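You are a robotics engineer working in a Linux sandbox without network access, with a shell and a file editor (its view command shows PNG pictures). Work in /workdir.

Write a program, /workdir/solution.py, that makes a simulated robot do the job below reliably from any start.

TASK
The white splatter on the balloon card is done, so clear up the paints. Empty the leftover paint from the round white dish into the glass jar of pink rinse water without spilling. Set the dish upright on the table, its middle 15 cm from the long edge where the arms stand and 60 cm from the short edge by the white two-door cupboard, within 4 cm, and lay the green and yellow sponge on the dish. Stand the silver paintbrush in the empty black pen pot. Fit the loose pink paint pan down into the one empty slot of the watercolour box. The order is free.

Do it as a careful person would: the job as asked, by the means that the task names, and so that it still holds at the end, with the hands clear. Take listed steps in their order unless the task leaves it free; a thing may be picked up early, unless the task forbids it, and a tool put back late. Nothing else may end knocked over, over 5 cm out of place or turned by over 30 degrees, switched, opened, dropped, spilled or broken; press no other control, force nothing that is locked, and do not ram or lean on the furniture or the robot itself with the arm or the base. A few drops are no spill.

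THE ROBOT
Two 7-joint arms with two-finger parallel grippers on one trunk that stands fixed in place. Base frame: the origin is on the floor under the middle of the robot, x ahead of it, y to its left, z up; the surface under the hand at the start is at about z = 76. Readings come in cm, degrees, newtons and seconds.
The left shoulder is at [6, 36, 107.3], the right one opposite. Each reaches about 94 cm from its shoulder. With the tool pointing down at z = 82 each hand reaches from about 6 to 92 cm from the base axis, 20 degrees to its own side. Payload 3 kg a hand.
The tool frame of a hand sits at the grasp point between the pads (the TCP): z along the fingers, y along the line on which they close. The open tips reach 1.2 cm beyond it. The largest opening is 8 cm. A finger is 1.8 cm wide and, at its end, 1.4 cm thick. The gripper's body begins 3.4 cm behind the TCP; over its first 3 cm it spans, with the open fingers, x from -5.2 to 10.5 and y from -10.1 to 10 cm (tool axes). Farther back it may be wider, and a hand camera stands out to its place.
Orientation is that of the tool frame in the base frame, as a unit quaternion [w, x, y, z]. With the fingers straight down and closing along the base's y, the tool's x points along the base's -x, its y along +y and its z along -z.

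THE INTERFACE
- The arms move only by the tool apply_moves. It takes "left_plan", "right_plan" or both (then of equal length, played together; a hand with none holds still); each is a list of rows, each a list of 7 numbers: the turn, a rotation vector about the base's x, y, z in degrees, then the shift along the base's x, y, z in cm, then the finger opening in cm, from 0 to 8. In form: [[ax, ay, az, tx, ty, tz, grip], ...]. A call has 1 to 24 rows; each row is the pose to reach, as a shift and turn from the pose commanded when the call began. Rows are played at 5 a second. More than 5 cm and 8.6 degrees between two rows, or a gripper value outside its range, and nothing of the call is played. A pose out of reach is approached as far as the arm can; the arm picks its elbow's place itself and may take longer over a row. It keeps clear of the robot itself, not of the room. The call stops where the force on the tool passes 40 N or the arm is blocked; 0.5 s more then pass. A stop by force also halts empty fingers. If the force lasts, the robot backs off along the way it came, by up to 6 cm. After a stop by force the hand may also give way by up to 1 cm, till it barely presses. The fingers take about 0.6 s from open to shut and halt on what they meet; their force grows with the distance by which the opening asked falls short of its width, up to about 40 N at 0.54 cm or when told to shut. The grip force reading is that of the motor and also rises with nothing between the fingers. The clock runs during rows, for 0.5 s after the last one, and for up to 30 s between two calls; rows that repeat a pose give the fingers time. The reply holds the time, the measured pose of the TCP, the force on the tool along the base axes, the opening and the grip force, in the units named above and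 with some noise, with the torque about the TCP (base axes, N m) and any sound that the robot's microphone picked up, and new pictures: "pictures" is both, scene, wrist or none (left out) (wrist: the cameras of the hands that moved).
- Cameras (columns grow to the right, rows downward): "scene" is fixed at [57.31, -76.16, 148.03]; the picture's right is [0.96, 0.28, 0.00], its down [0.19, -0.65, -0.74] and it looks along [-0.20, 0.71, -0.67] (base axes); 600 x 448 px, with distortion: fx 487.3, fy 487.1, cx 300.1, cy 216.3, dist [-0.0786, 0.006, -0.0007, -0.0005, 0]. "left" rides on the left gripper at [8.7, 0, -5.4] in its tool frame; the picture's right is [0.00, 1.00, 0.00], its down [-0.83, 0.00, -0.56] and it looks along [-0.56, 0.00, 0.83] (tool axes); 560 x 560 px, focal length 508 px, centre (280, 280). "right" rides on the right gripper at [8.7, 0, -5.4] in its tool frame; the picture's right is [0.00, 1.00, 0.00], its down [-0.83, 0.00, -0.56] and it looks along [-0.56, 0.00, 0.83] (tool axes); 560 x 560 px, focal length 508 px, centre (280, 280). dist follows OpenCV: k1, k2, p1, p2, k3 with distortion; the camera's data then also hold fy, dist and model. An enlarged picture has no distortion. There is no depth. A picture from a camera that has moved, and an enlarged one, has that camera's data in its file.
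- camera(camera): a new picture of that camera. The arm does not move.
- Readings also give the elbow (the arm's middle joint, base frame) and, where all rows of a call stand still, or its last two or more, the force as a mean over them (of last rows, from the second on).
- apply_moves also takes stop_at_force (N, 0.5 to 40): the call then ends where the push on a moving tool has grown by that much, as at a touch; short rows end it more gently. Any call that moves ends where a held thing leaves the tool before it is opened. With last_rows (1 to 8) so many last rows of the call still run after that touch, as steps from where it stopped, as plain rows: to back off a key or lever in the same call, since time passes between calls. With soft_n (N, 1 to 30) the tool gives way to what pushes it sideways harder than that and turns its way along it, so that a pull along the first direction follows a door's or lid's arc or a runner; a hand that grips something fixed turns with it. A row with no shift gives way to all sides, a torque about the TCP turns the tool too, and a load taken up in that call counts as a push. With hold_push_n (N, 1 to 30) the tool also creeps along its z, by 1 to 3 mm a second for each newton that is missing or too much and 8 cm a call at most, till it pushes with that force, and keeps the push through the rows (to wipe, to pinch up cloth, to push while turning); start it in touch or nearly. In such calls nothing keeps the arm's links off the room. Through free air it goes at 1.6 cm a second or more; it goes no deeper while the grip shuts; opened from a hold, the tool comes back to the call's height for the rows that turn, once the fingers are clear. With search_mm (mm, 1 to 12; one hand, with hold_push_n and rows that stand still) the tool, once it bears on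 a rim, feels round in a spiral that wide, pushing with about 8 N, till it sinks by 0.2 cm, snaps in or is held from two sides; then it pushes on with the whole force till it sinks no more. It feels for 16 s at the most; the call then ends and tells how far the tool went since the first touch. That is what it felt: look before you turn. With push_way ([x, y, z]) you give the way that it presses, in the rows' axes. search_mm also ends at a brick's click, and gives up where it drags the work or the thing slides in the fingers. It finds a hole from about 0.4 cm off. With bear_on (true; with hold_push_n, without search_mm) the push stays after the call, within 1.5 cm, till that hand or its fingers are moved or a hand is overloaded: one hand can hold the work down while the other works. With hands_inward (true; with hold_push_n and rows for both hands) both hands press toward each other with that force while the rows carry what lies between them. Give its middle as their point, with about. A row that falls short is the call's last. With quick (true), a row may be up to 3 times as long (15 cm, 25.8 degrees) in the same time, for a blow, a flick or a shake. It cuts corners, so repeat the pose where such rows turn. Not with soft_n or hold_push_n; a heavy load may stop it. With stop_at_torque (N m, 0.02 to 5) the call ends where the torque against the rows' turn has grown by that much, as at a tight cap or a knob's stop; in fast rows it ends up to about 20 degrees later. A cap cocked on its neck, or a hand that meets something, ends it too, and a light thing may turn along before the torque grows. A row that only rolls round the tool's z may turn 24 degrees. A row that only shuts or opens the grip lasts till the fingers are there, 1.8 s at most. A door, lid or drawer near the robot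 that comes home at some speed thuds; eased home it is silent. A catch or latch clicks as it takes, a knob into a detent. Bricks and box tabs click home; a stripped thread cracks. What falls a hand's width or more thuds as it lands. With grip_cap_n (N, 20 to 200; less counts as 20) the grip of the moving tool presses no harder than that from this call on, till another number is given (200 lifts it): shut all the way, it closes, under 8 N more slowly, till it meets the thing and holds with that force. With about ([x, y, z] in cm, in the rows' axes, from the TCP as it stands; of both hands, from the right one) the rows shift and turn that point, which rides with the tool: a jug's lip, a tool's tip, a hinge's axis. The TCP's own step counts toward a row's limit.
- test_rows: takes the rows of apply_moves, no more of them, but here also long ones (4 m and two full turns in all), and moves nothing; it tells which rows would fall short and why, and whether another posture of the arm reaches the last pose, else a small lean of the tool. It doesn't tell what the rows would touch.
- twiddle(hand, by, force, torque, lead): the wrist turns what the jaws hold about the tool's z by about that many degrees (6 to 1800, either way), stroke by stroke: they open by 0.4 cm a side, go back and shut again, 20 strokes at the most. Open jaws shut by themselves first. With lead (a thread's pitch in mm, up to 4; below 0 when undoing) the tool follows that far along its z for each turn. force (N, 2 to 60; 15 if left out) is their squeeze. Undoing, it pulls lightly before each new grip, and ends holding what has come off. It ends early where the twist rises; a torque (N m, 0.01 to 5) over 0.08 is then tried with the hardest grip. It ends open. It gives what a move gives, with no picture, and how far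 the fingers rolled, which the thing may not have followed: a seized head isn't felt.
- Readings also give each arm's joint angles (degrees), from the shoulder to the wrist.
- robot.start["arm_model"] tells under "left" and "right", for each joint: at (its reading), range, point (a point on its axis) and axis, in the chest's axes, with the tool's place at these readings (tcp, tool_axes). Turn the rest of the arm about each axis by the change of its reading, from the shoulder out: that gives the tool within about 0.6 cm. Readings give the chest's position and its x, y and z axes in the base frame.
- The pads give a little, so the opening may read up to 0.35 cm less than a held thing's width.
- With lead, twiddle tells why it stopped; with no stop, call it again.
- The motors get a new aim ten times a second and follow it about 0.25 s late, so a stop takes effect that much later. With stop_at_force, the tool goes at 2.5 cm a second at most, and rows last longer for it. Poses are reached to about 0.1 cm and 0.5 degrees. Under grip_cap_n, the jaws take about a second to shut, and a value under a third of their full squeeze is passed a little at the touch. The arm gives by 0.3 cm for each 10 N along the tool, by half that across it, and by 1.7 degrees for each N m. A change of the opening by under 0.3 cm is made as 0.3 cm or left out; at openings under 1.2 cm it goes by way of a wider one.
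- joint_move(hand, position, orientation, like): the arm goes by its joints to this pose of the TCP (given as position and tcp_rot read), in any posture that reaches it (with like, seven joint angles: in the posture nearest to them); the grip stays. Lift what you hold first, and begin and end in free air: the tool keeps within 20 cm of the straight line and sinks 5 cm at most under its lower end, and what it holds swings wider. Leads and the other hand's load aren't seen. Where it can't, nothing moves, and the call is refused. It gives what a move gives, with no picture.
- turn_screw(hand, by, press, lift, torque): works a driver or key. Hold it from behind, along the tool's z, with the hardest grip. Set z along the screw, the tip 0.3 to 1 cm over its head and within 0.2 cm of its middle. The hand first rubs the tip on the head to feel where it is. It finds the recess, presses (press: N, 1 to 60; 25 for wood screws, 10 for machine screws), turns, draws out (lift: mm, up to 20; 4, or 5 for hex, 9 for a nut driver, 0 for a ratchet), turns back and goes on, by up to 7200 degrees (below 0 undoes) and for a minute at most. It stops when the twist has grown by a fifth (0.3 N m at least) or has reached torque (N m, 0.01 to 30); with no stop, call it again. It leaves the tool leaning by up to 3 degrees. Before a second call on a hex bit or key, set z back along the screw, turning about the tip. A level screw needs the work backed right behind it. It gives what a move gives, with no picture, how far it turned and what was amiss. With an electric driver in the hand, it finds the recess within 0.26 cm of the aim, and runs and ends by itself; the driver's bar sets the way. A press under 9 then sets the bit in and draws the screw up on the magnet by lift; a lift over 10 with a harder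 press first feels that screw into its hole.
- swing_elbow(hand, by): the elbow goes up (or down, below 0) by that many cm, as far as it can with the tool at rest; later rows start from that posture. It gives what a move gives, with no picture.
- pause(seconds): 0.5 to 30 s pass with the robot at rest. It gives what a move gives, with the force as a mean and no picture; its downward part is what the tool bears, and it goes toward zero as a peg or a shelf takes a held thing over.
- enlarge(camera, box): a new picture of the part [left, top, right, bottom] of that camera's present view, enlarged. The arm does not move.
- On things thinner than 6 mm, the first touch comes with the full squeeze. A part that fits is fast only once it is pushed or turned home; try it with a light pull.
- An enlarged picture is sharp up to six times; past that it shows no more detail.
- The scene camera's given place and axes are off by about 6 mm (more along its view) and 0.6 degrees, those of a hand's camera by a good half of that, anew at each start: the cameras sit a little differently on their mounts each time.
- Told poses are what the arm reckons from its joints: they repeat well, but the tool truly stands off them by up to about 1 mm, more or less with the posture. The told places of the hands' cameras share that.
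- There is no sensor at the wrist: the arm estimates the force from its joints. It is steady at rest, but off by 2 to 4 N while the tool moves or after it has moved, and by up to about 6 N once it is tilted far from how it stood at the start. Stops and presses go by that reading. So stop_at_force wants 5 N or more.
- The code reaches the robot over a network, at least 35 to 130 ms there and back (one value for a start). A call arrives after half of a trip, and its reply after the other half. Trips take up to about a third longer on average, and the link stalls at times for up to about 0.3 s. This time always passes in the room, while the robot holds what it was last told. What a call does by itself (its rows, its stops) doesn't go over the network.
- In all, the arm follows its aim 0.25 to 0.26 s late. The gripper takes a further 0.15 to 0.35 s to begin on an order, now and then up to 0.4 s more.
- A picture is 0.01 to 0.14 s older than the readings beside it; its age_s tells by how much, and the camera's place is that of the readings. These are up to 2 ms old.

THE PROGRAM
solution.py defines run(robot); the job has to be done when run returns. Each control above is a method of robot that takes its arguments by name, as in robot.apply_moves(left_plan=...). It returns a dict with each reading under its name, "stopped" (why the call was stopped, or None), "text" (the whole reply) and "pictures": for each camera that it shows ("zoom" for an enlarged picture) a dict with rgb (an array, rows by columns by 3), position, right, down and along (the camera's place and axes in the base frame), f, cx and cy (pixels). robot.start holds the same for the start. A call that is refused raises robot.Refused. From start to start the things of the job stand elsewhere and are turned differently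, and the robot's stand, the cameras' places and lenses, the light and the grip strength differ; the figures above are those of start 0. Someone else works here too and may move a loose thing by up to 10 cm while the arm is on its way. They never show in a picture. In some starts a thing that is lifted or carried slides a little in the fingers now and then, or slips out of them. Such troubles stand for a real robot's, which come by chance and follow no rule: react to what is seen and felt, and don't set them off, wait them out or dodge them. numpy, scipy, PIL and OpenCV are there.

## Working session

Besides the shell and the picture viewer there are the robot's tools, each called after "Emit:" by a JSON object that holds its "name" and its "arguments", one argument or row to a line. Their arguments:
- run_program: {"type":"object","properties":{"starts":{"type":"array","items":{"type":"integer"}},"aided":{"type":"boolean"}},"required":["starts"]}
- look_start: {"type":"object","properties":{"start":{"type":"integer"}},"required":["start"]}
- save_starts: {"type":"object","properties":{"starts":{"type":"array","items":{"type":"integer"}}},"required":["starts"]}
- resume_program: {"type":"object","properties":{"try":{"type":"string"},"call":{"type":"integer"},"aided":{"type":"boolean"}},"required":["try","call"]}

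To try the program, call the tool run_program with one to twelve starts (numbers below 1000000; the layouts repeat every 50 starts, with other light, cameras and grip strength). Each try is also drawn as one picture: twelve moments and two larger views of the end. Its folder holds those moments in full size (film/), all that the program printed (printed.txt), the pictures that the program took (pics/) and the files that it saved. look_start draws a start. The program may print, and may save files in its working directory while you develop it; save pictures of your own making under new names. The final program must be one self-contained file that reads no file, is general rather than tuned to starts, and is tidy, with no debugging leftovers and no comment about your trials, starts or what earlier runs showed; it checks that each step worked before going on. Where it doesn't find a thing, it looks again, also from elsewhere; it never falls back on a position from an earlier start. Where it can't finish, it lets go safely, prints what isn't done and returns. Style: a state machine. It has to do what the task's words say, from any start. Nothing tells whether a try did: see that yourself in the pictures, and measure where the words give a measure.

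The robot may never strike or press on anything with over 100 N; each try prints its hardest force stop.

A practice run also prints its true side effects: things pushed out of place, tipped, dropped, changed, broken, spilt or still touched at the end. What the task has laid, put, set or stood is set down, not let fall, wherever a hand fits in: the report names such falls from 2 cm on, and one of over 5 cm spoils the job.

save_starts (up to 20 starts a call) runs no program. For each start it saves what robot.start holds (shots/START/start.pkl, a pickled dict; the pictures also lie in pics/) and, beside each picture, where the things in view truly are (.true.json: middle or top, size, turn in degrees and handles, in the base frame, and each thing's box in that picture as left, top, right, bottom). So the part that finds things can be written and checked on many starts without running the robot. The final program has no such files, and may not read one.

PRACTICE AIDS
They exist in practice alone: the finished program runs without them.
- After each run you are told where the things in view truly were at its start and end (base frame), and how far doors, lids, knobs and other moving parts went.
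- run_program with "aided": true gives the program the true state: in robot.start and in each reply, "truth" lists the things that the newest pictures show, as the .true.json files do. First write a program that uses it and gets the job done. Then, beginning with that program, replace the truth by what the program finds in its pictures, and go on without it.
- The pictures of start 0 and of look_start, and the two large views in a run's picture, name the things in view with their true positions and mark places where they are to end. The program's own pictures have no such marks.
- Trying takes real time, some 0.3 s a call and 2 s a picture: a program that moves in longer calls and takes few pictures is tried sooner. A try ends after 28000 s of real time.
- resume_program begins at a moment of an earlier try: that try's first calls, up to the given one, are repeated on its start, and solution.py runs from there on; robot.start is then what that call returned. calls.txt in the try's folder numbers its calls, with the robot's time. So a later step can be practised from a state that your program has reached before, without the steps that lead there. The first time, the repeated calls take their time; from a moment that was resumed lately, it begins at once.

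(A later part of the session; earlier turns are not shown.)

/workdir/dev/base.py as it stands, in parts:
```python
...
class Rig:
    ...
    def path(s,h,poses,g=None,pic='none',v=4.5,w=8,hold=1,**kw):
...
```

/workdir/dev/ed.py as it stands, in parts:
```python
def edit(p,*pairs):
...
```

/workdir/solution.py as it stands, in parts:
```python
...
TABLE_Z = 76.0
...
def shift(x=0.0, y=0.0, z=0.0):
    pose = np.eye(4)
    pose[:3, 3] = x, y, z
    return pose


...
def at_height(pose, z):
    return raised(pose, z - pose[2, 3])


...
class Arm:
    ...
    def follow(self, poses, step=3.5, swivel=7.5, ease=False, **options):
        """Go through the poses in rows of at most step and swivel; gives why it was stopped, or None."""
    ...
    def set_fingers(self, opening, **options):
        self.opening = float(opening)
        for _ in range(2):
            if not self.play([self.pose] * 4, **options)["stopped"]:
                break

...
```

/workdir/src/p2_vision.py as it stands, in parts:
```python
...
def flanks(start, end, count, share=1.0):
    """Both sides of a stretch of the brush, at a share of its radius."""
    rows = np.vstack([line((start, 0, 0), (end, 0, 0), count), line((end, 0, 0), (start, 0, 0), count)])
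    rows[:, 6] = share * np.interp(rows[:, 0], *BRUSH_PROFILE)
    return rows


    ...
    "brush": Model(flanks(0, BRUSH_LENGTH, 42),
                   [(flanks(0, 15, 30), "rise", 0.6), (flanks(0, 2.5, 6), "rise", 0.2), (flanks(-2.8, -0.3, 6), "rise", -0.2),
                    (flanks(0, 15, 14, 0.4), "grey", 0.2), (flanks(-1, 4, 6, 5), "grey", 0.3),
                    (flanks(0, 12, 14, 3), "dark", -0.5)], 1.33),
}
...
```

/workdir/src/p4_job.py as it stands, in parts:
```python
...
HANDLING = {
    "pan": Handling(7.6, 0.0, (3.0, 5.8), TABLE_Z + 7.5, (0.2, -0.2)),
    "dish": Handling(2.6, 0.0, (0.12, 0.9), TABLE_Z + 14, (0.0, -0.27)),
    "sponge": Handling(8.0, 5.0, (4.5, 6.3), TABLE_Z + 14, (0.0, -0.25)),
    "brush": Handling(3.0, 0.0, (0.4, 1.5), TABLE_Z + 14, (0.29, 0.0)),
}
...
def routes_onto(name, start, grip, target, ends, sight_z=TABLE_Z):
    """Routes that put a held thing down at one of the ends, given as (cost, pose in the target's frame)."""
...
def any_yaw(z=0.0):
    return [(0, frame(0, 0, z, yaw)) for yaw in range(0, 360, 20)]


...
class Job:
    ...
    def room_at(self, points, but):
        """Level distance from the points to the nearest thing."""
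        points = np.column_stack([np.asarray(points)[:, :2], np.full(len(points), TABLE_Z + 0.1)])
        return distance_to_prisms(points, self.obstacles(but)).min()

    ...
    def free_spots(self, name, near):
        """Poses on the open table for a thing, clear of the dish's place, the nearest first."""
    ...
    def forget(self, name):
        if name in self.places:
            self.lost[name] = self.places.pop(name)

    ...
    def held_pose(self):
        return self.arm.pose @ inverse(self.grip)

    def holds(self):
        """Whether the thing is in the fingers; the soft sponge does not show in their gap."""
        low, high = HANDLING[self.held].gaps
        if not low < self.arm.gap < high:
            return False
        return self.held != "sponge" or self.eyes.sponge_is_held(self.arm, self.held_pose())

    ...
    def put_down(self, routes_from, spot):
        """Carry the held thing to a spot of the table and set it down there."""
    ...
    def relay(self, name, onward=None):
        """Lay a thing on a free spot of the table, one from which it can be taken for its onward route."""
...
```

```bash
cd /workdir; sed -n 1,330p src/p4_job.py
```

```text
# ======================================================================== the job

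# How a thing is handled: the finger openings before and in the grip, the finger gaps that mean it
# is held, the level on which it is carried, and where the hand's camera can see past it.
Handling = namedtuple("Handling", "opening squeeze gaps level window")
HANDLING = {
    "pan": Handling(7.6, 0.0, (3.0, 5.8), TABLE_Z + 7.5, (0.2, -0.2)),
    "dish": Handling(2.6, 0.0, (0.12, 0.9), TABLE_Z + 14, (0.0, -0.27)),
    "sponge": Handling(8.0, 5.0, (4.5, 6.3), TABLE_Z + 14, (0.0, -0.25)),
    "brush": Handling(3.0, 0.0, (0.4, 1.5), TABLE_Z + 14, (0.29, 0.0)),
}
# A way to handle a thing: its pose at the start, the tool's pose on it, and its pose on the target.
Move = namedtuple("Move", "start grip end")

HOVER, CLOSE_UP = 14.0, 4.0
# Points of the table to look down on, as (arm, x, y).
SURVEY = [("left", 36, 50), ("left", 36, 14), ("left", 64, 24), ("right", 36, -24), ("right", 66, -14)]
SEARCH = [(None, x, y) for x in (30, 48, 66) for y in (60, 36, 12, -12, -36)]
BRUSH_GRIP, BRUSH_LEAN, BRUSH_FOOT = 13.4, 26.0, 2.2
POUR_TILTS = (0, 14, 30, 48, 65, 82, 100)
ATTEMPTS, SETBACKS = 5, 25       # the most for one chore, and for the whole job
CHORES = {"pan": "fit the pink pan into its slot",
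          "pour": "empty the dish into the jar",
          "dish": "set the dish at its place",
          "sponge": "lay the sponge on the dish",
          "brush": "stand the brush in the pot"}


def grips_of(name, place):
    """Ways to take a thing that lies at place, as (cost, its pose, the tool's pose on it)."""
    if name == "pan":
        for flip, crosswise, lean in product((0, 180), (0, 90), (25, 30, 19, 34, 8, -5)):
            grip = turn(Z, crosswise) @ frame(-0.012 * lean, 0, 0, 180) @ leaning(-lean)
            cost = abs(lean - 25) / 6 + crosswise / 60
            yield cost, place @ turn(Z, flip), raised(grip, 0.55 - lowest_fingertip(grip, 0))
    elif name == "dish":
        for yaw, side in product(range(0, 360, 20), (-1, 1)):
            grip = shift(0, 4.0 * side, 2.55) @ leaning(3, -DISH_WALL_SLOPE * side)
            yield 0, frame(*place_of(place), yaw), grip
    elif name == "sponge":
        for flip, lean in product((0, 180), (0, -12, -24, 10)):
            yield abs(lean + 3) / 15, place @ turn(Z, flip), shift(z=2.3) @ leaning(lean)
    else:
        for lean, roll in product((10, 0, 17), (0, -15, 15)):
            tool = place @ frame(BRUSH_GRIP, 0, 0, 180) @ leaning(lean, roll)
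            tool = raised(tool, max(0.0, TABLE_Z + 0.12 - lowest_fingertip(tool, 3.0)))
            if difference(tool, place @ shift(BRUSH_GRIP))[0] < 0.95:
                yield abs(lean - 10) / 12 + abs(roll) / 10, place, inverse(place) @ tool


def lowest_fingertip(tool, opening):
    return carry(tool, list(product((-0.9, 0.9), (-opening / 2 - 1, opening / 2 + 1), (1.2,))))[:, 2].min()


def sighting(tool, point, window):
    """The tool, shifted on its level so that its camera has the point in the window."""
    camera = tool @ CAMERA
    ray = camera[:3, :3] @ (*window, 1)
    hit = place_of(camera) + ray * (point[2] - camera[2, 3]) / min(ray[2], -0.3)
    return shift(*(point - hit)[:2]) @ tool


def transfers(name, move, target, sight_z):
    """Routes that lift a held thing, swing it to where its camera sees the target, and bring it over."""
    end = target @ move.end
    lifted, above = (at_height(pose, HANDLING[name].level) @ move.grip for pose in (move.start, end))
    lookout = sighting(above, place_of(at_height(target, sight_z)), HANDLING[name].window)
    least = wrap(yaw_of(end) - yaw_of(move.start))
    for yaw_turn in (least, least - np.copysign(360, least)):
        if abs(yaw_turn) < 270:
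            yield abs(yaw_turn) / 200, [lifted, *swing(lifted, lookout, yaw_turn), above]


def routes_onto(name, start, grip, target, ends, sight_z=TABLE_Z):
    """Routes that put a held thing down at one of the ends, given as (cost, pose in the target's frame)."""
    for cost, end in ends:
        move = Move(start, grip, end)
        for turning, poses in transfers(name, move, target, sight_z):
            there = target @ end @ grip
            yield Route(cost + turning, [*poses, there, backed(there, 8)], move)


def any_yaw(z=0.0):
    return [(0, frame(0, 0, z, yaw)) for yaw in range(0, 360, 20)]


def pouring(spout, tilt):
    """The dish tilted over a jar; spout is the middle of the jar's mouth, with x towards the lip."""
    sine, cosine = np.sin(np.radians(tilt)), np.cos(np.radians(tilt))
    lip = shift(-0.3, 0, 1.3 + max(0.0, DISH_HEIGHT * cosine - 1.5 * sine, 0.03 * (tilt - 65)))
    return spout @ lip @ turn(Y, tilt) @ shift(-DISH_RADIUS, 0, -DISH_HEIGHT)


class Job:
    """The state machine. Each state is a method that gives the next state, or None at the end."""

    def __init__(self, robot):
        self.link = Link(robot)
        self.arms = {name: Arm(self.link, name) for name in ("left", "right")}
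        self.planner = Planner(list(self.arms.values()))
        self.places, self.lost = {}, {}
        self.eyes = Eyes(self.link, self.places)
        self.done = set()
        self.counts = Counter()
        self.chore = "survey"
        self.arm = self.held = self.grip = self.watched = self.goal = None

    def run(self):
        state = self.survey
        while state:
            try:
                state = state()
            except Setback as setback:
                print(f"{self.chore}: {setback}")
                state = self.recover if self.count("setback") <= SETBACKS + 2 else None
        for chore, words in CHORES.items():
            if chore not in self.done:
                print("Not done:", words)

    def count(self, *event):
        self.counts[event] += 1
        return self.counts[event]

    # ---- states

    def survey(self):
        self.need("corner")
        pictures = [self.overview(x, y, side) for side, x, y in SURVEY]
        for name in MODELS:
            if name != "brush" or "box" in self.places:
                self.eyes.scan(filter(None, pictures), name)
        return self.choose

    def choose(self):
        firsts = {"pan": self.take_pan, "pour": self.take_dish, "dish": self.take_dish,
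                  "sponge": self.take_sponge, "brush": self.take_brush}
        needs = {"dish": "pour", "sponge": "dish"}
        for chore in CHORES:
            ready = chore not in needs or needs[chore] in self.done
            if ready and chore not in self.done and self.count(chore) <= ATTEMPTS:
                self.chore = chore
                return firsts[chore]
        self.chore = "inspect"
        return self.inspect if self.count("inspect") <= 3 else self.park

    def take_pan(self):
        self.need("corner", "box")
        if self.counts["insert",] and self.sees("box", self.eyes.pan_is_seated, 26):
            self.done.add("pan")
            return self.choose
        self.need("pan")
        return self.fit_pan if self.take("pan", self.pan_routes) else self.take_pan

    def fit_pan(self):
        self.bring_to("box", self.pan_routes)
        if not self.insert_pan():
            if self.count("jam") % 4 == 0:
                raise Setback("the pan does not go into the slot")
            return self.fit_pan
        self.let_go(6.6)
        return self.check_pan

    def check_pan(self):
        if not self.eyes.pan_is_seated(self.eyes.picture(self.arm)):
            raise Setback("the pan is not down in its slot")
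        self.done.add("pan")
        return self.choose

    def take_dish(self):
        self.need("corner", "jar", "sponge")
        if self.places["sponge"][2, 3] > TABLE_Z + 1 or not self.choose_goal():
            self.relay("sponge")
            if not self.choose_goal():
                raise Setback("there is no room at the dish's place")
        self.need("dish")
        if "pour" in self.done:
            return self.set_dish if self.take("dish", self.dish_routes) else self.take_dish
        return self.pour if self.take("dish", self.pour_routes) else self.take_dish

    def pour(self):
        end = self.bring_to("jar", self.pour_routes).end
        spout = self.places["jar"] @ end
        poses = [pouring(spout, tilt) @ self.grip for tilt in POUR_TILTS]
        self.carry([at_height(pouring(spout, 0), HANDLING["dish"].level) @ self.grip, poses[0]])
        try:
            for pose in poses[1:]:
                if not self.stays("jar"):
                    return self.pour
                self.carry([pose], swivel=2.5, ease=False)
            self.link.call("pause", seconds=3)
        finally:
            nearest = int(np.argmin([difference(pose, self.arm.pose)[1] for pose in poses]))
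            self.arm.follow(poses[nearest::-1], swivel=5)
        self.check_hold()
        self.done.add("pour")
        self.chore = "dish"
        return self.set_dish

    def set_dish(self):
        if not self.choose_goal():
            raise Setback("there is no room at the dish's place")
        self.put_down(self.dish_routes, self.goal)
        return self.check_dish

    def check_dish(self):
        picture = self.overview(*self.goal[:2, 3], self.arm.name, 28)
        if picture is None or not self.eyes.find(picture, "dish") or not self.is_at_goal("dish"):
            raise Setback("the dish is not at its place")
        empty = self.eyes.dish_is_empty(picture) or self.sees("dish", self.eyes.dish_is_empty, 28)
        if not empty and self.count("pour again") == 1:
            self.done.remove("pour")
            raise Setback("paint is left in the dish")
        self.done.add("dish")
        return self.choose

    def take_sponge(self):
        self.need("dish", "sponge")
        self.confirm_dish()
        return self.lay_sponge if self.take("sponge", self.sponge_routes) else self.take_sponge

    def lay_sponge(self):
        end = self.bring_to("dish", self.sponge_routes).end
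        self.confirm_dish()
        if not self.set_down(self.places["dish"] @ end, onto="dish"):
            return self.lay_sponge
        if not self.eyes.sponge_is_laid(self.eyes.picture(self.arm)):
            raise Setback("the sponge is not on the dish")
        self.done.add("sponge")
        return self.choose

    def take_brush(self):
        self.need("corner", "box", "pot", "brush")
        return self.stand_brush if self.take("brush", self.brush_routes) else self.take_brush

    def stand_brush(self):
        end = self.bring_to("pot", self.brush_routes).end
        place = self.places["pot"] @ end
        entry = shift(*(self.places["pot"] - place)[:2, 3], POT_HEIGHT - 1.5) @ place
        if not self.set_down(place, onto="pot", entry=entry):
            return self.stand_brush
        if not self.eyes.brush_is_stood(self.eyes.picture(self.arm)):
            raise Setback("the brush is not in the pot")
        self.done.add("brush")
        return self.choose

    def inspect(self):
        """Look once more at all that was done; what no longer holds is done again."""
        eyes = self.eyes
        checks = {"brush": ("pot", lambda picture: eyes.find(picture, "pot") and eyes.brush_is_stood(picture)),
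                  "pan": ("box", eyes.pan_is_seated),
                  "sponge": ("dish", lambda picture: eyes.sponge_is_laid(picture) and self.is_at_goal("sponge"))}
        undone = [chore for chore, check in checks.items() if chore in self.done and not self.sees(*check)]
        for chore in undone:
            print(f"inspect: the {chore} is not where it was put")
            for name in ("sponge", "dish") if chore == "sponge" else (chore,):
                self.done.discard(name)
                self.forget(name)
        return self.choose if undone else self.park

    def recover(self):
        """Set down what is held, lift the hand clear, and forget where the chore's thing was."""
        if self.held:
            self.link.call("pause", seconds=1)
            self.put_back()
        if self.arm:
            self.back_off()
        self.forget("dish" if self.chore == "pour" else self.chore)
        return self.choose if self.counts["setback",] < SETBACKS else self.park

    def park(self):
        for arm in self.arms.values():
            self.planner.travel(arm, arm.parked, self.obstacles())
        return None

    # ---- what is where

    def obstacles(self, but=None):
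        corner, zones = (self.places["corner"], KEEP_OUT) if "corner" in self.places else (shift(), UNEXPLORED)
        prisms = [Prism(shift(*corner[:2, 3]) @ shift((x0 + x1) / 2, (y0 + y1) / 2), ((x1 - x0) / 2, (y1 - y0) / 2), 0,
                        TABLE_Z + z0, TABLE_Z + z1) for x0, x1, y0, y1, z0, z1 in zones]
        shapes = {"jar": (shift(), (0, 0), JAR_RADIUS, JAR_HEIGHT),
                  "pot": (shift(), (0, 0), *((10, 22) if self.counts["let go", "pot"] else (POT_RADIUS, POT_HEIGHT))),
                  "dish": (shift(), (0, 0), DISH_RADIUS, DISH_HEIGHT),
                  "sponge": (shift(), np.divide(SPONGE_SIZE[:2], 2), 0, SPONGE_SIZE[2]),
                  "pan": (shift(), np.divide(PAN_SIZE[:2], 2), 0, PAN_SIZE[2]),
                  "brush": (shift(BRUSH_LENGTH / 2), (BRUSH_LENGTH / 2, 0), 0.5, 2.75),
                  "box": (shift(*BOX_MIDDLE), BOX_HALF, 0, BOX_HEIGHT - 0.3)}
        for name, (middle, half, radius, height) in shapes.items():
            if name in self.places and name != but and name not in self.done & {"pan", "brush"}:
                place = self.places[name]
                level = TABLE_Z if name == "box" else place[2, 3]
                prisms.append(Prism(upright(place @ middle), half, radius, TABLE_Z, level + height))
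        return prisms

    def room_at(self, points, but):
        """Level distance from the points to the nearest thing."""
        points = np.column_stack([np.asarray(points)[:, :2], np.full(len(points), TABLE_Z + 0.1)])
        return distance_to_prisms(points, self.obstacles(but)).min()

    def is_at_goal(self, name):
        return apart(self.places[name], self.places["corner"] @ shift(*DISH_GOAL)) < 3.2

    def confirm_dish(self):
        if not self.is_at_goal("dish"):
            self.done.discard("dish")
            raise Setback("the dish has been moved")

    def choose_goal(self):
        """Pick the spot nearest to the dish's place that has room for dish and sponge; False if none has."""
        middle = self.places["corner"] @ shift(*DISH_GOAL)
        for off, room in ((0, 6.2), (1.2, 6.2), (2.2, 6.2), (2.2, 4.8)):
            spots = [middle @ turn(Z, angle) @ shift(off) for angle in range(0, 360, 45)]
            rooms = [self.room_at([place_of(spot)], "dish") for spot in spots]
            if max(rooms) > room:
                self.goal = spots[int(np.argmax(rooms))]
                return True
        return False

    def free_spots(self, name, near):
        """Poses on the open table for a thing, clear of the dish's place, the nearest first."""
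        corner = self.places["corner"]
        middle = shift(BRUSH_LENGTH / 2) if name == "brush" else shift()
        lying = shift(z=0.25) @ turn(Y, -1.5) if name == "brush" else shift()
        spots = [corner @ frame(x, y, 0, yaw) @ inverse(middle) @ lying
                 for x in range(12, 41, 4) for y in range(-96, -39, 4) for yaw in range(0, 360, 45)]
        spots.sort(key=lambda spot: apart(spot @ middle, near) + self.planner.random.uniform(0, 6))
        goal = place_of(corner @ shift(*DISH_GOAL))
        for spot in spots:
            outline = carry(spot, np.outer(np.linspace(0, 2, 7), place_of(middle)))
            if (self.room_at(outline, name) > (3.5 if name == "brush" else 8) and outline[:, 0].min() > corner[0, 3] + 6
```

```bash
cd /workdir; sed -n 330,645p src/p4_job.py; cat dev/build.sh; cat dev/ed.py
```

```text
            if (self.room_at(outline, name) > (3.5 if name == "brush" else 8) and outline[:, 0].min() > corner[0, 3] + 6
                    and np.linalg.norm(outline - goal, axis=1).min() > 12):
                yield spot

    # ---- looking

    def overview(self, x, y, side=None, distance=50.0):
        """A picture of a point of the table from above, or None if no hand gets there."""
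        routes = []
        for yaw, tilt in product(range(0, 360, 30), (0, 10, -10, 20, 30)):
            camera = frame(x, y, TABLE_Z, yaw) @ leaning(tilt - CAMERA_PITCH) @ CAMERA
            camera[:3, 3] = (x, y, TABLE_Z) - distance * camera[:3, 2]
            routes.append(Route(abs(tilt) / 6, [camera @ inverse(CAMERA)], None))
        if not self.begin(self.planner.choose(routes, self.obstacles(), 8.0, self.arms.get(side))):
            return None
        if self.arm.name not in self.eyes.mounts:
            self.arm.set_fingers(3.5)
            self.eyes.calibrate(self.arm)
        if self.arm.opening < 8:
            self.arm.set_fingers(8.0)
        return self.eyes.picture(self.arm)

    def sees(self, name, check, distance=46.0):
        """Whether a check holds over a thing: at the first look, to the other hand, or from a little farther."""
        for change_hands, farther in ((False, 0), (True, 0), (False, 9)):
            self.need(name)
            side = self.planner.other(self.arm).name if change_hands else None
            picture = self.overview(*self.places[name][:2, 3], side, distance + farther)
            if picture is not None and check(picture):
                return True
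        return False

    def forget(self, name):
        if name in self.places:
            self.lost[name] = self.places.pop(name)

    def need(self, *names):
        """Search the table until these things are found, beginning where they were lost."""
        for name in names:
            spots = [(side, *self.lost[name][:2, 3]) for side in (None, *self.arms) if name in self.lost]
            for side, x, y in spots + SURVEY + SEARCH:
                if name not in self.places:
                    self.eyes.scan(filter(None, [self.overview(x, y, side)]), name)
            if name not in self.places:
                raise Setback(f"cannot find the {name}")

    def view(self):
        """A picture from the working hand, with what it holds covered."""
        picture = self.eyes.picture(self.arm)
        if self.held:
            picture.cover(carry(self.held_pose(), BODIES[self.held]))
        return picture

    def look_at(self, name):
        """Update a thing's place from the working hand's camera; tells whether it was seen."""
        picture = self.view()
        if name != "box":
            return self.eyes.find(picture, name)
        return self.eyes.find_slot(picture) or self.eyes.find(picture, "box") and self.eyes.find_slot(picture)

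    def watch(self):
        """Take a new picture with the idle hand; gives the one before."""
        before, self.watched = self.watched, self.eyes.picture(self.planner.other(self.arm))
        self.watched.cover(carry(self.held_pose(), BODIES[self.held]))
        self.watched.cover_fingers(self.arm)
        return before

    def stays(self, target):
        """Whether the target, hidden from the working hand, is still in place as the idle hand sees it."""
        if self.eyes.has_stayed(target, self.watch(), self.watched) or self.count("alarm", target) > 3:
            return True
        print(f"{self.chore}: the {target} may have been moved")
        return False

    # ---- routes

    def pan_routes(self, start, grip):
        by_its_ends = abs(grip[1, 1]) > 0.9 and grip[0, 2] > 0.2
        ends = [(0, shift(z=0.7))] if by_its_ends else []
        return routes_onto("pan", start, grip, self.places["box"], ends, TABLE_Z + BOX_HEIGHT)

    def pour_routes(self, start, grip):
        jar = self.places["jar"]
        for yaw_turn in range(-120, 121, 30):
            end = frame(0, 0, JAR_HEIGHT, yaw_of(start) + yaw_turn - yaw_of(jar))
            tilted = [pouring(jar @ end, tilt) @ grip for tilt in POUR_TILTS[::2]]
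            turning, poses = next(transfers("dish", Move(start, grip, end), jar, TABLE_Z + JAR_HEIGHT))
            poses[-1] = at_height(pouring(jar @ end, 0), HANDLING["dish"].level) @ grip
            yield Route(turning, [*poses, *tilted], Move(start, grip, end))

    def dish_routes(self, start, grip):
        return routes_onto("dish", start, grip, self.goal, any_yaw())

    def sponge_routes(self, start, grip):
        return routes_onto("sponge", start, grip, self.places["dish"], any_yaw(DISH_HEIGHT), TABLE_Z + DISH_HEIGHT)

    def brush_routes(self, start, grip):
        standing = shift(-BRUSH_FOOT) @ turn(Y, BRUSH_LEAN - 90)
        ends = [(abs(roll) / 25, foot @ standing @ turn(X, roll))
                for _, foot in any_yaw(POT_FLOOR + 0.1) for roll in (0, -25, 25)]
        return routes_onto("brush", start, grip, self.places["pot"], ends, TABLE_Z + POT_HEIGHT)

    def plans_to_take(self, name, routes_from):
        routes = []
        for cost, start, grip in grips_of(name, self.places[name]):
            reach = [backed(start @ grip, HOVER), start @ grip]
            routes += [Route(cost + route.cost, reach + route.poses, route.note) for route in routes_from(start, grip)]
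        return self.planner.choose(routes, self.obstacles(name), HANDLING[name].opening) if routes else []

    def route_from_here(self, routes_from):
        """The best route for the held thing that the arm can follow, or None."""
        here = self.arm.pose
        routes = [route._replace(poses=[here, *route.poses]) for route in routes_from(self.held_pose(), self.grip)]
        plans = routes and self.planner.choose(routes, self.obstacles(self.held), self.arm.gap, self.arm, True)
        return next((plan.route for plan in plans[:8] if self.arm.can_follow(plan.route.poses[1:])), None)

    # ---- handling

    def begin(self, plans):
        """Bring an arm to the beginning of the best plan that it can follow, with the other arm parked."""
        for plan in plans[:6]:
            self.arm, other = plan.arm, self.planner.other(plan.arm)
            if (self.planner.travel(other, other.parked, self.obstacles())
                    and self.planner.travel(plan.arm, plan.joints, self.obstacles())
                    and (len(plan.route.poses) == 1 or plan.arm.can_follow(plan.route.poses[1:]))):
                return plan
        return None

    def take(self, name, routes_from, may_relay=True):
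        """Pick a thing up in a grip that suits its route; False if it had to be laid elsewhere first."""
        handling = HANDLING[name]
        for _ in range(4):
            plan = self.begin(self.plans_to_take(name, routes_from))
            if not plan:
                if not may_relay or self.count("relay", name) > 3:
                    raise Setback(f"no arm can handle the {name} where it lies")
                self.relay(name, routes_from)
                return False
            if self.arm.opening != handling.opening:
                self.arm.set_fingers(handling.opening)
            self.places[name] = plan.route.note.start
            grip = plan.route.note.grip
            if self.close_in(name, grip):
                break
        else:
            raise Setback(f"the {name} does not stay where it was seen")
        self.arm.set_fingers(handling.squeeze)
        self.link.call("pause", seconds=0.5)
        self.held, self.grip = name, grip
        self.carry([raised(self.arm.pose, 3)], step=0.8)
        self.check_hold()
        return True

    def close_in(self, name, grip):
        """Bring the open fingers round a thing, looking on the way; False if it is no longer there."""
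        for distance, tolerance in ((CLOSE_UP, 2.5), (0.0, 1.2)):
            before = self.places[name]
            seen = self.look_at(name)
            far, angle = difference(before @ grip, self.places[name] @ grip)
            if not seen or far > tolerance or angle > 15:
                print(f"{self.chore}: the {name} is not where it was seen")
                self.back_off()
                if not seen:
                    self.forget(name)
                    self.need(name)
                return False
            tool = self.places[name] @ grip
            if distance:
                self.arm.move([backed(tool, distance)], step=2.5)
            else:
                self.arm.move([backed(tool, 2.5), tool], step=0.5, stop_at_force=8)
        return True

    def held_pose(self):
        return self.arm.pose @ inverse(self.grip)

    def holds(self):
        """Whether the thing is in the fingers; the soft sponge does not show in their gap."""
        low, high = HANDLING[self.held].gaps
        if not low < self.arm.gap < high:
            return False
        return self.held != "sponge" or self.eyes.sponge_is_held(self.arm, self.held_pose())

    def check_hold(self):
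        """Make sure that the thing is still in the fingers, and see how it sits there."""
        if not self.holds():
            raise Setback(f"the {self.held} is not in the fingers")
        if self.held in ("pan", "dish"):
            self.grip = inverse(self.eyes.find_held(self.arm, self.held, self.held_pose())) @ self.arm.pose

    def carry(self, poses, **pace):
        full = self.held == "dish" and "pour" not in self.done
        gentle = {"step": 1.0, "swivel": 4, "ease": True} if full else {"step": 2.5, "ease": True}
        self.arm.move(poses, **{**gentle, **pace})
        if self.arm.gap < HANDLING[self.held].gaps[0]:
            raise Setback(f"the {self.held} has slipped out")

    def bring_to(self, target, routes_from):
        """Carry the held thing to where the target is in sight, following the target if it has moved."""
        for _ in range(4):
            route = self.route_from_here(routes_from)
            if route is None:
                raise Setback(f"the {self.held} cannot be brought to the {target} in this grip")
            self.carry(route.poses[1:5])
            self.check_hold()
            self.watch()
            before = self.places[target]
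            if not self.look_at(target):
                ray = (self.arm.pose @ CAMERA)[:3, :3] @ (*HANDLING[self.held].window, 1)
                self.carry([shift(*(-16 * ray)) @ self.arm.pose])
                if not self.look_at(target):
                    self.forget(target)
                    raise Setback(f"the {target} is no longer where it was")
            elif apart(before, self.places[target]) < 1.2:
                return route.note
        raise Setback(f"the {target} does not stay where it was seen")

    def put_down(self, routes_from, spot):
        """Carry the held thing to a spot of the table and set it down there."""
        route = self.route_from_here(routes_from)
        if route is None:
            raise Setback(f"the {self.held} cannot be set down there in this grip")
        self.carry(route.poses[1:5])
        self.check_hold()
        self.set_down(spot @ route.note.end)

    def set_down(self, place, onto=None, entry=None):
        """Lower the held thing to place until it bears, and let go; False if what it goes onto has moved."""
        entry = raised(place, 5) if entry is None else entry
        self.carry([at_height(entry, HANDLING[self.held].level) @ self.grip])
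        for pose in (entry, raised(place, 2)):
            if onto and not self.stays(onto):
                return False
            self.arm.move([pose @ self.grip], step=1.5, stop_at_force=10)
        beyond = 0.3 if self.held == "sponge" else 1.4
        self.arm.follow([raised(place, -beyond) @ self.grip], step=0.15, stop_at_force=5)
        if onto and not self.stays(onto):
            return False
        self.count("let go", onto)
        self.places[self.held] = place
        self.let_go(HANDLING[self.held].opening)
        return True

    def let_go(self, opening):
        self.arm.set_fingers(opening)
        self.held = None
        self.arm.move([backed(self.arm.pose, 3)], step=0.6)
        self.arm.move([backed(self.arm.pose, HOVER - 3)])

    def back_off(self):
        """Take an empty hand up, clear of the things."""
        if self.arm.pose[2, 3] < TABLE_Z + HOVER:
            self.arm.follow([backed(self.arm.pose, 4)], step=1)
            self.arm.follow([at_height(self.arm.pose, TABLE_Z + HOVER + 2)])

    def put_back(self):
        """Set the held thing down on the table, where it was taken if it can be; else open the empty fingers."""
        name, was = self.held, self.places[self.held]
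        free = was[2, 3] < TABLE_Z + 1 and (name == "brush" or self.room_at([place_of(was)], name) > 5.5)
        for spot in [was] * int(free) + list(islice(self.free_spots(name, self.held_pose()), 12)):
            if self.held and self.holds():
                ends = any_yaw() if name == "dish" else [(0, shift())]
                try:
                    self.put_down(lambda start, grip: routes_onto(name, start, grip, spot, ends), spot)
                except Setback as setback:
                    print(f"putting the {name} back: {setback}")
        if self.held:
            if self.holds():
                self.arm.follow([at_height(self.arm.pose, TABLE_Z + 1.5)], step=0.5, stop_at_force=6)
            self.places[name], self.held = self.held_pose(), None
            self.forget(name)
            self.arm.set_fingers(HANDLING[name].opening)

    def relay(self, name, onward=None):
        """Lay a thing on a free spot of the table, one from which it can be taken for its onward route."""
        was = self.places[name]
        for spot in islice(self.free_spots(name, shift(46, 0)), 25):
            def routes_from(start, grip):
                return routes_onto(name, start, grip, spot, [(0, shift())])

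            self.places[name] = spot
            suitable = onward is None or self.plans_to_take(name, onward)
            self.places[name] = was
            if suitable and self.plans_to_take(name, routes_from):
                self.take(name, routes_from, may_relay=False)
                self.put_down(routes_from, spot)
                return
        raise Setback(f"there is no spot to lay the {name} on")

    def insert_pan(self):
        """Dip one corner of the pan into the slot, slide it against the walls, and level it on the way down."""
        tilted = turn(Y, -7) @ turn(X, -4.2)
        self.carry([self.places["box"] @ shift(0.25, -0.25, 1.2) @ self.grip])
        self.check_hold()
        if not self.eyes.slot_has_stayed(self.view()):
            return False
        slot = self.places["box"]
        self.count("insert")
        self.arm.move([slot @ shift(0.25, -0.25, 0.8) @ tilted @ self.grip], step=0.4, swivel=2)
        path = [shift(0.25, -0.25, 0.03) @ tilted, shift(-0.17, 0.17, 0.03) @ tilted,
                shift(-0.1, 0.1, -0.22), shift(-0.05, 0.05, -0.42)]
        self.arm.follow([slot @ pose @ self.grip for pose in path], step=0.06, swivel=1, stop_at_force=10)
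        self.check_hold()
        if self.held_pose()[2, 3] > slot[2, 3] - 0.2 or tilt_of(self.held_pose()) > 5:
            self.arm.move([raised(self.arm.pose, 1.5)], step=0.3)
            return False
        return True


def run(robot):
    Job(robot).run()
#!/bin/bash
# build.sh truth | dev | final
cd /workdir
j(){ for f in "$@"; do cat $f; echo; done; }
case $1 in
 truth) j src/p1_head.py src/p3_motion.py src/p4_job.py dev/truth_eyes.py dev/wrap.py > solution.py;;
 dev) j src/p1_head.py src/p2_vision.py src/p3_motion.py src/p4_job.py dev/log_eyes.py dev/wrap.py > solution.py;;
 final) (j src/p1_head.py src/p2_vision.py src/p3_motion.py; cat src/p4_job.py) > solution.py;;
esac
python3 -m py_compile solution.py && wc -l solution.py
def edit(p,*pairs):
    p='/workdir/'+p; s=open(p).read()
    for a,b in pairs:
        if isinstance(a,tuple):
            i=s.index(a[0]); k=s.index(a[1],i) if a[1] else len(s); s=s[:i]+b+s[k:]
        else:
            assert s.count(a)==1,(s.count(a),a); s=s.replace(a,b)
    open(p,'w').write(s)
```

```bash
cd /workdir; rm -rf runs/026*/pics; ls runs | sed 's/_start.*//' | sort | uniq -c | tail -16; for r in 017 018 019 020 021 022 023 024; do grep -H -E "slipped|not in the fingers|not where|moved|no longer" runs/${r}_*/printed.txt 2>/dev/null | cut -c1-150; done | head -70
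```

```text
      1 012
      4 013
      1 014
      8 015
      1 016
      1 017
      4 018
      4 019
      8 020
     10 021
     11 022
     10 023
     11 024
      8 025
      8 026
runs/018_start11/printed.txt:@88:recover putting the pan back: the pan has slipped out
runs/018_start11/printed.txt:putting the pan back: the pan has slipped out
runs/018_start11/printed.txt:@247:recover [held pan off [-0.31  0.4  -1.27] #90] @258:take_dish @277:pour @300:set_dish @316:take_sponge @328:lay_spon
runs/018_start11/printed.txt:@341:lay_sponge [held sponge off [-0.16 -0.52  1.21] #117] [held sponge off [-0.17 -0.53  1.23] #118] @358:take_brush @35
runs/018_start11/printed.txt:brush: the brush has slipped out
runs/018_start3/printed.txt:@236:recover @238:take_brush [scan brush off [-0.07 -0.74  1.22] #65] brush: the brush is not where it was seen
runs/018_start5/printed.txt:@435:recover @435:take_brush [scan brush off [ 0.19 -0.14  1.28] #136] @445:relay-brush [no brush #138] brush: the brush i
runs/018_start9/printed.txt:@347:recover @347:take_brush [scan brush off [-0.19 -0.93  1.21] #118] brush: the brush is not where it was seen
runs/019_start11/printed.txt:@142:recover @153:take_dish @169:pour @192:set_dish @208:take_sponge @219:lay_sponge @235:take_brush @248:stand_brush [no
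runs/019_start11/printed.txt:@256:recover [held brush off [-0.14 -0.57  0.91] #61] @268:take_brush @289:stand_brush [no held brush #67] [stay pot 0.45
runs/020_start0/printed.txt:putting the pan back: the pan has slipped out
runs/020_start0/printed.txt:@278:recover [no held pan #106] @290:take_dish @312:pour @336:set_dish @351:take_sponge @362:lay_sponge @378:take_brush [f
runs/020_start0/printed.txt:[find brush off [0.19 1.38 1.21] #135] brush: the brush is not where it was seen
runs/020_start0/printed.txt:[find brush off [0.21 1.23 1.21] #137] brush: the brush is not where it was seen
runs/020_start0/printed.txt:[find brush off [0.18 1.03 1.21] #139] brush: the brush is not where it was seen
runs/020_start0/printed.txt:@421:recover @421:take_brush [no brush #142] brush: the brush is not where it was seen
runs/020_start0/printed.txt:[find brush off [ 0.29  2.18 -0.06] #145] brush: the brush is not where it was seen
runs/020_start0/printed.txt:[find brush off [ 0.29  2.27 -0.06] #147] brush: the brush is not where it was seen
runs/020_start0/printed.txt:[find brush off [ 0.31  2.25 -0.11] #149] brush: the brush is not where it was seen
runs/020_start0/printed.txt:@470:recover @470:take_brush [find brush off [ 0.28  2.01 -0.28] #152] brush: the brush is not where it was seen
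runs/020_start0/printed.txt:[find brush off [ 0.3   2.06 -0.28] #154] brush: the brush is not where it was seen
runs/020_start0/printed.txt:[find brush off [ 0.29  2.18 -0.28] #156] brush: the brush is not where it was seen
runs/020_start0/printed.txt:[find brush off [ 0.3   2.18 -0.28] #158] brush: the brush is not where it was seen
runs/020_start0/printed.txt:@511:recover @511:take_brush [find brush off [ 0.31  2.09 -0.28] #161] brush: the brush is not where it was seen
runs/020_start0/printed.txt:[find brush off [ 0.3   2.11 -0.28] #163] brush: the brush is not where it was seen
runs/020_start0/printed.txt:[find brush off [ 0.3   1.99 -0.28] #165] brush: the brush is not where it was seen
runs/020_start0/printed.txt:[find brush off [ 0.31  2.17 -0.28] #167] brush: the brush is not where it was seen
runs/020_start0/printed.txt:@552:recover @552:take_brush [find brush off [0.15 1.97 1.21] #170] brush: the brush is not where it was seen
runs/020_start0/printed.txt:[find brush off [ 0.3   2.   -0.02] #172] brush: the brush is not where it was seen
runs/020_start0/printed.txt:[find brush off [ 0.3   2.26 -0.02] #174] brush: the brush is not where it was seen
runs/020_start0/printed.txt:[find brush off [ 0.29  2.35 -0.02] #176] brush: the brush is not where it was seen
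runs/020_start8/printed.txt:[scan brush off [-0.19  0.14  1.21] #4] @21:take_pan @33:fit_pan [rel [-0.1  -0.09  0.01]] [rel [-0.16 -0.02  0.01]] @50:t
runs/022_start22/printed.txt:[cam 1.19 [-0.2  0.1 -0.1]] [cam 1.09 [-0.   0.4 -0.7]] [no sponge #6] @27:take_pan pan: the pan is not where it was seen
runs/022_start27/printed.txt:[cam 1.18 [ 0.  -0.  -1.1]] [cam 1.09 [-0.1 -0.2 -0.2]] @27:take_pan [no pan #7] pan: the pan is not where it was seen
runs/022_start27/printed.txt:[no pan #8] [no pan #9] [no pan #10] [no pan #11] [find pan off [0.31 0.92 0.05] #14] pan: the pan is not where it was se
runs/022_start27/printed.txt:@217:recover @217:take_pan @221:take_dish @238:pour @261:set_dish [held dish off [ 0.5  -0.    0.19] #68] @275:take_spong
runs/022_start29/printed.txt:[cam 1.20 [-0.2  0.2 -0.6]] [cam 1.14 [-0.3 -0.3 -0.2]] @27:take_pan pan: the pan is not where it was seen
runs/023_start52/printed.txt:[cam 1.17 [ 0.   0.3 -0.4]] [cam 1.14 [-0.2  0.   0.1]] @27:take_pan pan: the pan is not where it was seen
runs/024_start65/printed.txt:[cam 1.19 [-0.5  0.1  0. ]] [cam 1.12 [ 0.2 -0.3 -0.4]] @27:take_pan pan: the pan is not where it was seen
```

```bash
cd /workdir; cat dev/drops.py; cat dev/v.py; cat dev/wrap.py dev/log_eyes.py; cat dev/replay.py
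```

```text
RNG=[None]; DROPPED=set()
_bring=Job.bring_to
def bring(s,target,routes_from):
    if RNG[0] is None: RNG[0]=np.random.default_rng(int(s.link.robot.start['pictures']['scene']['rgb'].sum()))
    if s.held!='dish' and s.held not in DROPPED:
        DROPPED.add(s.held); r=RNG[0]; route=s.route_from_here(routes_from)
        if route and r.random()<.85:
            u=r.uniform(.3,3.6); k=int(u); P=route.poses
            s.carry(P[1:k+1]+[between(P[k],P[k+1],u-k)]); print('{drop %s %.1f at %s}'%(s.held,u,s.held_pose()[:3,3].round()),end=' ')
            o=s.arm.opening; s.arm.set_fingers(HANDLING[s.held].opening); s.arm.set_fingers(o); raise Setback('dropped')
    return _bring(s,target,routes_from)
Job.bring_to=bring
"""helpers for logs of runs with the real eyes;  python3 dev/v.py RUN [size idx...]"""
import sys,time; sys.path.insert(0,'/workdir/dev')
from data import *
exec(source('src/p1_head.py','src/p2_vision.py','src/p3_motion.py')+open('/workdir/dev/log_eyes.py').read().split('def log_eyes')[0])
np.set_printoptions(precision=2,suppress=True,linewidth=220)
def model_of(k): return {'fingers':fingers_model(3.5),'slot':BESIDE_SLOT,'stand':STANDING_BRUSH,'hpan':HELD_PAN,'hdish':MODELS['dish']}.get(k) or MODELS[k]
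def pic(e,held=False):
    p=Picture(e['pic'],e['gains'],e.get('mount',shift()))
    for s in(-1,1): p.cover(carry(e['tool'],(FINGER+(0,e['gap']/2,0))*(1,s,1)))
    if held and e['held']: p.cover(carry(e['held'][1],BODIES[e['held'][0]]))
    return p
def draw(p,model,pose,im=None,col=(0,255,0)):
    im=(p.rgb.clip(0,1)*255*(0.75+0.25*p.free[...,None])).astype(np.uint8) if im is None else im
    if pose is not None:
        rows=model.outline if len(model.outline)>20 or not model.patches else model.patches[0][0]
        for u in p.project(pose[None],rows)[0][0]:
            if abs(u).max()<2000: cv2.circle(im,(int(u[0]*8),int(u[1]*8)),11,col,-1,cv2.LINE_AA,3)
    return im
def best(e):
    b={}
    for k,s,pose in e['fits']:
        if k not in b or s>b[k][0]: b[k]=(s,pose)
    return b
def show(L,idx,S=400,out='a',tag=''):
    ims=[]
    for i in idx:
        e=L[i]; p=pic(e); im=draw(p,None,None); txt=f"{tag}{i} {e['mode']}"
        for k,(s,pose) in best(e).items():
            if len(best(e))<4 or s>model_of(k).enough: draw(p,model_of(k),pose,im); txt+=f' {k}{s:.2f}'
        cv2.putText(im,txt,(3,22),0,.7,(255,255,0),2); ims.append(cv2.resize(im,(S,S),interpolation=cv2.INTER_AREA))
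    if out: mont(ims,min(len(ims),1700//S),f'/workdir/view/{out}.png')
    return ims
class FakeArm:
    def __init__(s,e): s.e=e; s.name=e['arm']; s.pose=e['tool']; s.gap=e['gap']
class FakeEyes(Eyes):
    def picture(s,arm): return pic(arm.e)
def calibrated(L):
    if 'mount' not in L[0]:
        ey=FakeEyes(None,{})
        for e in L:
            if e['arm'] not in ey.mounts and (2<e['gap']<5.5): ey.calibrate(FakeArm(e))
        for e in L: e['mount']=ey.mounts.get(e['arm'],shift())
    return L
def load(r): return pickle.load(open(f'/workdir/runs/{r}/log.pkl','rb'))
if __name__=='__main__':
    L=load(sys.argv[1])
    if len(sys.argv)==2: print(' '.join(f"{i}@{e['call']}:{e['mode']}/"+','.join(f'{k}{s:.2f}' for k,(s,_) in best(e).items()) for i,e in enumerate(L)))
    else: show(L,range(len(L)) if sys.argv[3]=='all' else map(int,sys.argv[3:]),int(sys.argv[2]))

import pickle, time, traceback
CALLS=[0]
_call=Link.call
def call(self,control,**kw):
    CALLS[0]+=1
    try: r=_call(self,control,**kw)
    except Refusal as e:
        CALLS[0]-=1; print('   refused',control,kw.get('hand'),np.round(kw.get('position',0)),np.round(kw.get('like',0)),str(e)[-60:]); raise
    if r.get('stopped') and control!='test_rows' and 'as much as was asked' not in r['stopped']: print('   stop @%d'%CALLS[0],control,str(r['stopped'])[:90])
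    for l in r['text'].split('\n'):
        if 'sound' in l.lower() or 'hear' in l.lower(): print('   @%d'%CALLS[0],l[:120])
    return r
Link.call=call
def traced(name):
    f=getattr(Job,name)
    def g(self,*a,**k):
        print('@%d:%s%s'%(CALLS[0],name,'-'+a[0] if a and isinstance(a[0],str) else ''),end=' ')
        return f(self,*a,**k)
    setattr(Job,name,g)
for n in 'take_pan fit_pan take_dish pour set_dish take_sponge lay_sponge take_brush stand_brush inspect recover relay park'.split(): traced(n)
def run(robot):
    t=time.time(); c=time.process_time()
    try: JOB[0]=Job(robot); JOB[0].run()
    finally:
        pickle.dump(LOG,open('log.pkl','wb')); print('calls',CALLS[0],'wall %.0f cpu %.0f'%(time.time()-t,time.process_time()-c))
import pickle
LOG=[]; JOB=[None]; LAST={}
NAMES={'pan':'rose paint pan','dish':'mixing dish','jar':'rinsing jar','pot':'pen pot','sponge':'sponge','brush':'round paintbrush','box':'slot of the rose','corner':'craft table'}
MIDS={'pan':(0,0,.55),'dish':(0,0,1.35),'sponge':(0,0,1.6),'brush':(11.05,0,0),'jar':(0,0,5),'pot':(0,0,4.9),'box':(0,0,-1.15)}
def true_mid(name,truth):
    for t in truth or []:
        if t['name'].startswith(NAMES[name]):
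            if name=='box' and 'top' in t: return np.array(t['top'])
            if 'centre' in t: return np.array(t['centre'])
def off(name,pose,truth):
    c=true_mid(name,truth) if name in MIDS else None
    return None if c is None or pose is None else (c-carry(pose,MIDS[name])).round(2)
def log_eyes():
    import sys
    _picture=Eyes.picture
    def picture(s,arm):
        call=s.link.call; got=[]
        s.link.call=lambda *a,**k:(got.append(call(*a,**k)),got[-1])[1]
        try: p=_picture(s,arm)
        finally: del s.link.call
        j=JOB[0]; f=sys._getframe(1); by=f.f_code.co_name; by='look_at' if by=='view' else by
        p.entry=dict(mode=by,name=None,pic=got[0]['pictures'][arm.name],tool=arm.pose,gap=arm.gap,joints=arm.joints,arm=arm.name,truth=got[0].get('truth'),call=CALLS[0],
                     held=j.held and (j.held,j.held_pose()),places=dict(s.places),gains=s.gains[arm.name],mount=s.mounts.get(arm.name,shift()),notes=[],fits=[])
        LOG.append(p.entry); return p
    Eyes.picture=picture
    _refine=Picture.refine
    def refine(s,model,*a,**k):
        m=_refine(s,model,*a,**k)
        key=[n for d,pre in((MODELS,''),({'hpan':HELD_PAN,'slot':BESIDE_SLOT,'stand':STANDING_BRUSH},'')) for n,v in((pre+n,v) for n,v in d.items()) if v is model]; key=key[0] if key else 'hdish' if model.enough==.45 else 'fingers'
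        if hasattr(s,'entry'): s.entry['fits'].append((key,m.score,m.pose))
        return m
    Picture.refine=refine
    def wrap_(n):
        f=getattr(Eyes,n)
        def g(s,*a,**k):
            if n=='scan': a=(list(a[0]),a[1])
            r=f(s,*a,**k); e=LOG[-1]; name=[x for x in a if isinstance(x,str)]; name=name[0] if name else None
            e['notes'].append((n,name,r)); e['name']=name or e['name']
            if n in('scan','find'):
                if name not in s.places or r is False: print('[no %s #%d]'%(name,len(LOG)-1),end=' ')
                else:
                    d=[q for q in (off(name,s.places[name],p.entry['truth']) for p in (a[0] if n=='scan' else a[:1])) if q is not None]
                    if d and np.linalg.norm(d[0])>(1.2 if n=='scan' else .8): print('[%s %s off %s #%d]'%(n,name,d[0],len(LOG)-1),end=' ')
            elif n=='find_held':
                d=off(name,r,e['truth'])
                if r is a[2]: print('[no held %s #%d]'%(name,len(LOG)-1),end=' ')
                elif d is not None and np.linalg.norm(d)>.5: print('[held %s off %s #%d]'%(name,d,len(LOG)-1),end=' ')
            elif n=='find_slot' and r and e['held']:
                d,b=off('pan',e['held'][1],e['truth']),off('box',s.places['box'],e['truth'])
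                if d is not None and b is not None: print('[rel %s]'%(d-b).round(2),end=' ')
            elif n=='calibrate': print('[cam %.2f %s]'%(max(f[1] for f in e['fits']),s.mounts[a[0].name][:3,3].round(1) if a[0].name in s.mounts else None),end=' ')
            elif n=='has_stayed':
                b=a[1].silhouette(carry(s.places[name],BODIES[name]))*a[1].free*a[2].free>0; u,v=a[1].layer('edges',1)[b],a[2].layer('edges',1)[b]
                q=(u*v).sum()/max((u*u).sum(),1e-6); e['ratio']=q
                if q<.7 or b.sum()<100: print('[stay %s %.2f n%d #%d]'%(name,q,b.sum(),len(LOG)-1),end=' ')
            elif not r: print('[%s False #%d]'%(n,len(LOG)-1),end=' ')
            return r
        setattr(Eyes,n,g)
    for n in 'calibrate scan find find_held find_slot slot_has_stayed sponge_is_held pan_is_seated dish_is_empty sponge_is_laid brush_is_stood has_stayed'.split(): wrap_(n)
log_eyes()
"""re-run the searches of logged runs with the present source: python3 dev/replay.py PATTERN name..."""
from v import *
from collections import defaultdict
R=defaultdict(list); W=defaultdict(list)
for r,L in logs(sys.argv[1]):
    tag=r[2:].replace('_start','s')
    for i,e in enumerate(L):
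        kinds={f[0] for f in e['fits']}
        for k in sys.argv[2:]:
            if k=='held':
                for n,name,res in e['notes']:
                    if n=='find_held':
                        ey=FakeEyes(None,{}); q=ey.find_held(FakeArm(e),name,e['held'][1]); d=off(name,q,e['truth'])
                        if q is e['held'][1]: print('no held',name,tag,i)
                        elif d is not None: R['held',name].append((-round(np.linalg.norm(d),2),tag,i))
                continue
            if k=='seated':
                for n,name,res in e['notes']:
                    if n=='pan_is_seated':
                        ey=FakeEyes(None,dict(e['places'])); p=pic(e); q=ey.pan_is_seated(p); d=true_mid('pan',e['truth'])
                        seat=raised(ey.places['box'],-1.1); s=p.refine(MODELS['pan'],seat,(0.2,0.2,0.4,3,3,2),ey.places['box'],.6).score
                        truly=d is not None and abs(d[2]-77.4)<.15
                        (R if truly else W)['seated',''].append((round(s,2),tag,i))
                        if q!=truly: print('seated',q,'truly',truly,tag,i,round(s,2))
                continue
            if k not in kinds and not (i<7 and e['mode']=='overview') or any(n[0]=='pan_is_seated' for n in e['notes']): continue
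            near=any(n[0]=='find' and n[1]==k for n in e['notes'])
            places=e['places'] if i>=7 else L[7]['places']
            if not near: places={n:v for n,v in places.items() if n!=k and (i>=7 or list(MODELS).index(n)<list(MODELS).index(k))}
            s,p=search(pic(e,True),k,.6 if near else .9,places,places[k] if near else None)
            if p is None: continue
            t=true_mid(k,e['truth']) if k!='corner' else [np.array(t['top'])+(-44,85,0) for q in L[:5] for t in q['truth'] or [] if t['name']=='craft table'][0]
            d=9 if t is None else np.linalg.norm((t-carry(p,MIDS.get(k,(0,0,0))))[:2+(k=='sponge')])
            (R if d<1.6 else W)[k,('find' if near else 'scan')].append((round(s,2),tag,i))
for key in sorted(set(R)|set(W)):
    a,b=sorted(R[key]),sorted(W[key])[::-1]
    print(key,'right n=%d med %.2f'%(len(a),np.median([x[0] for x in a]) if a else 0),' '.join('%.2f(%s#%d)'%x for x in a[:6]),'| wrong',' '.join('%.2f(%s#%d)'%x for x in b[:5]))
```

```bash
cd /workdir; cat > /tmp/e.py <<'E'
import sys; sys.path.insert(0,'/workdir/dev')
from ed import edit
edit('src/p2_vision.py',('''                   [(flanks(0, 15, 30), "rise", 0.6), (flanks(0, 2.5, 6), "rise", 0.2), (flanks(-2.8, -0.3, 6), "rise", -0.2),
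                    (flanks(0, 15, 14, 0.4), "grey", 0.2), (flanks(-1, 4, 6, 5), "grey", 0.3),
                    (flanks(0, 12, 14, 3), "dark", -0.5)], 1.33),''',
'''                   [(flanks(0, 15, 30), "rise", 0.6), (flanks(0, 2.5, 6), "rise", 0.2),
                    (flanks(-2.8, -0.3, 6), "rise", -0.2), (flanks(0, 15, 14, 0.4), "grey", 0.2),
                    (flanks(-1, 4, 6, 5), "grey", 0.3), (flanks(0, 12, 14, 3), "dark", -0.5)], 1.33),'''))
edit('src/p4_job.py',(('        for spot in [was] * int(free)','    def relay('),
'''        ends = any_yaw() if name == "dish" else [(0, shift())]
        for spot in [was] * int(free) + list(islice(self.free_spots(name, self.held_pose()), 12)):
            if not self.holds():
                break
            try:
                return self.put_down(lambda start, grip: routes_onto(name, start, grip, spot, ends), spot)
            except Setback as setback:
                print(f"putting the {name} back: {setback}")
                if not self.held:
                    return
        else:
            self.arm.follow([at_height(self.arm.pose, TABLE_Z + 1.5)], step=0.5, stop_at_force=6)
        self.places[name], self.held = self.held_pose(), None
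        self.forget(name)
        self.arm.set_fingers(HANDLING[name].opening)

'''),
('''            if (self.room_at(outline, name) > (3.5 if name == "brush" else 8) and outline[:, 0].min() > corner[0, 3] + 6
                    and np.linalg.norm(outline - goal, axis=1).min() > 12):''',
'''            roomy = self.room_at(outline, name) > (3.5 if name == "brush" else 8)
            if roomy and outline[:, 0].min() > corner[0, 3] + 6 and np.linalg.norm(outline - goal, axis=1).min() > 12:'''))
E
python3 /tmp/e.py; bash dev/build.sh final; awk 'length>120{print FILENAME": "FNR}' solution.py; python3 -m pyflakes solution.py 2>&1 | head
```

```text
1617 solution.py
python3.13: No module named pyflakes
```

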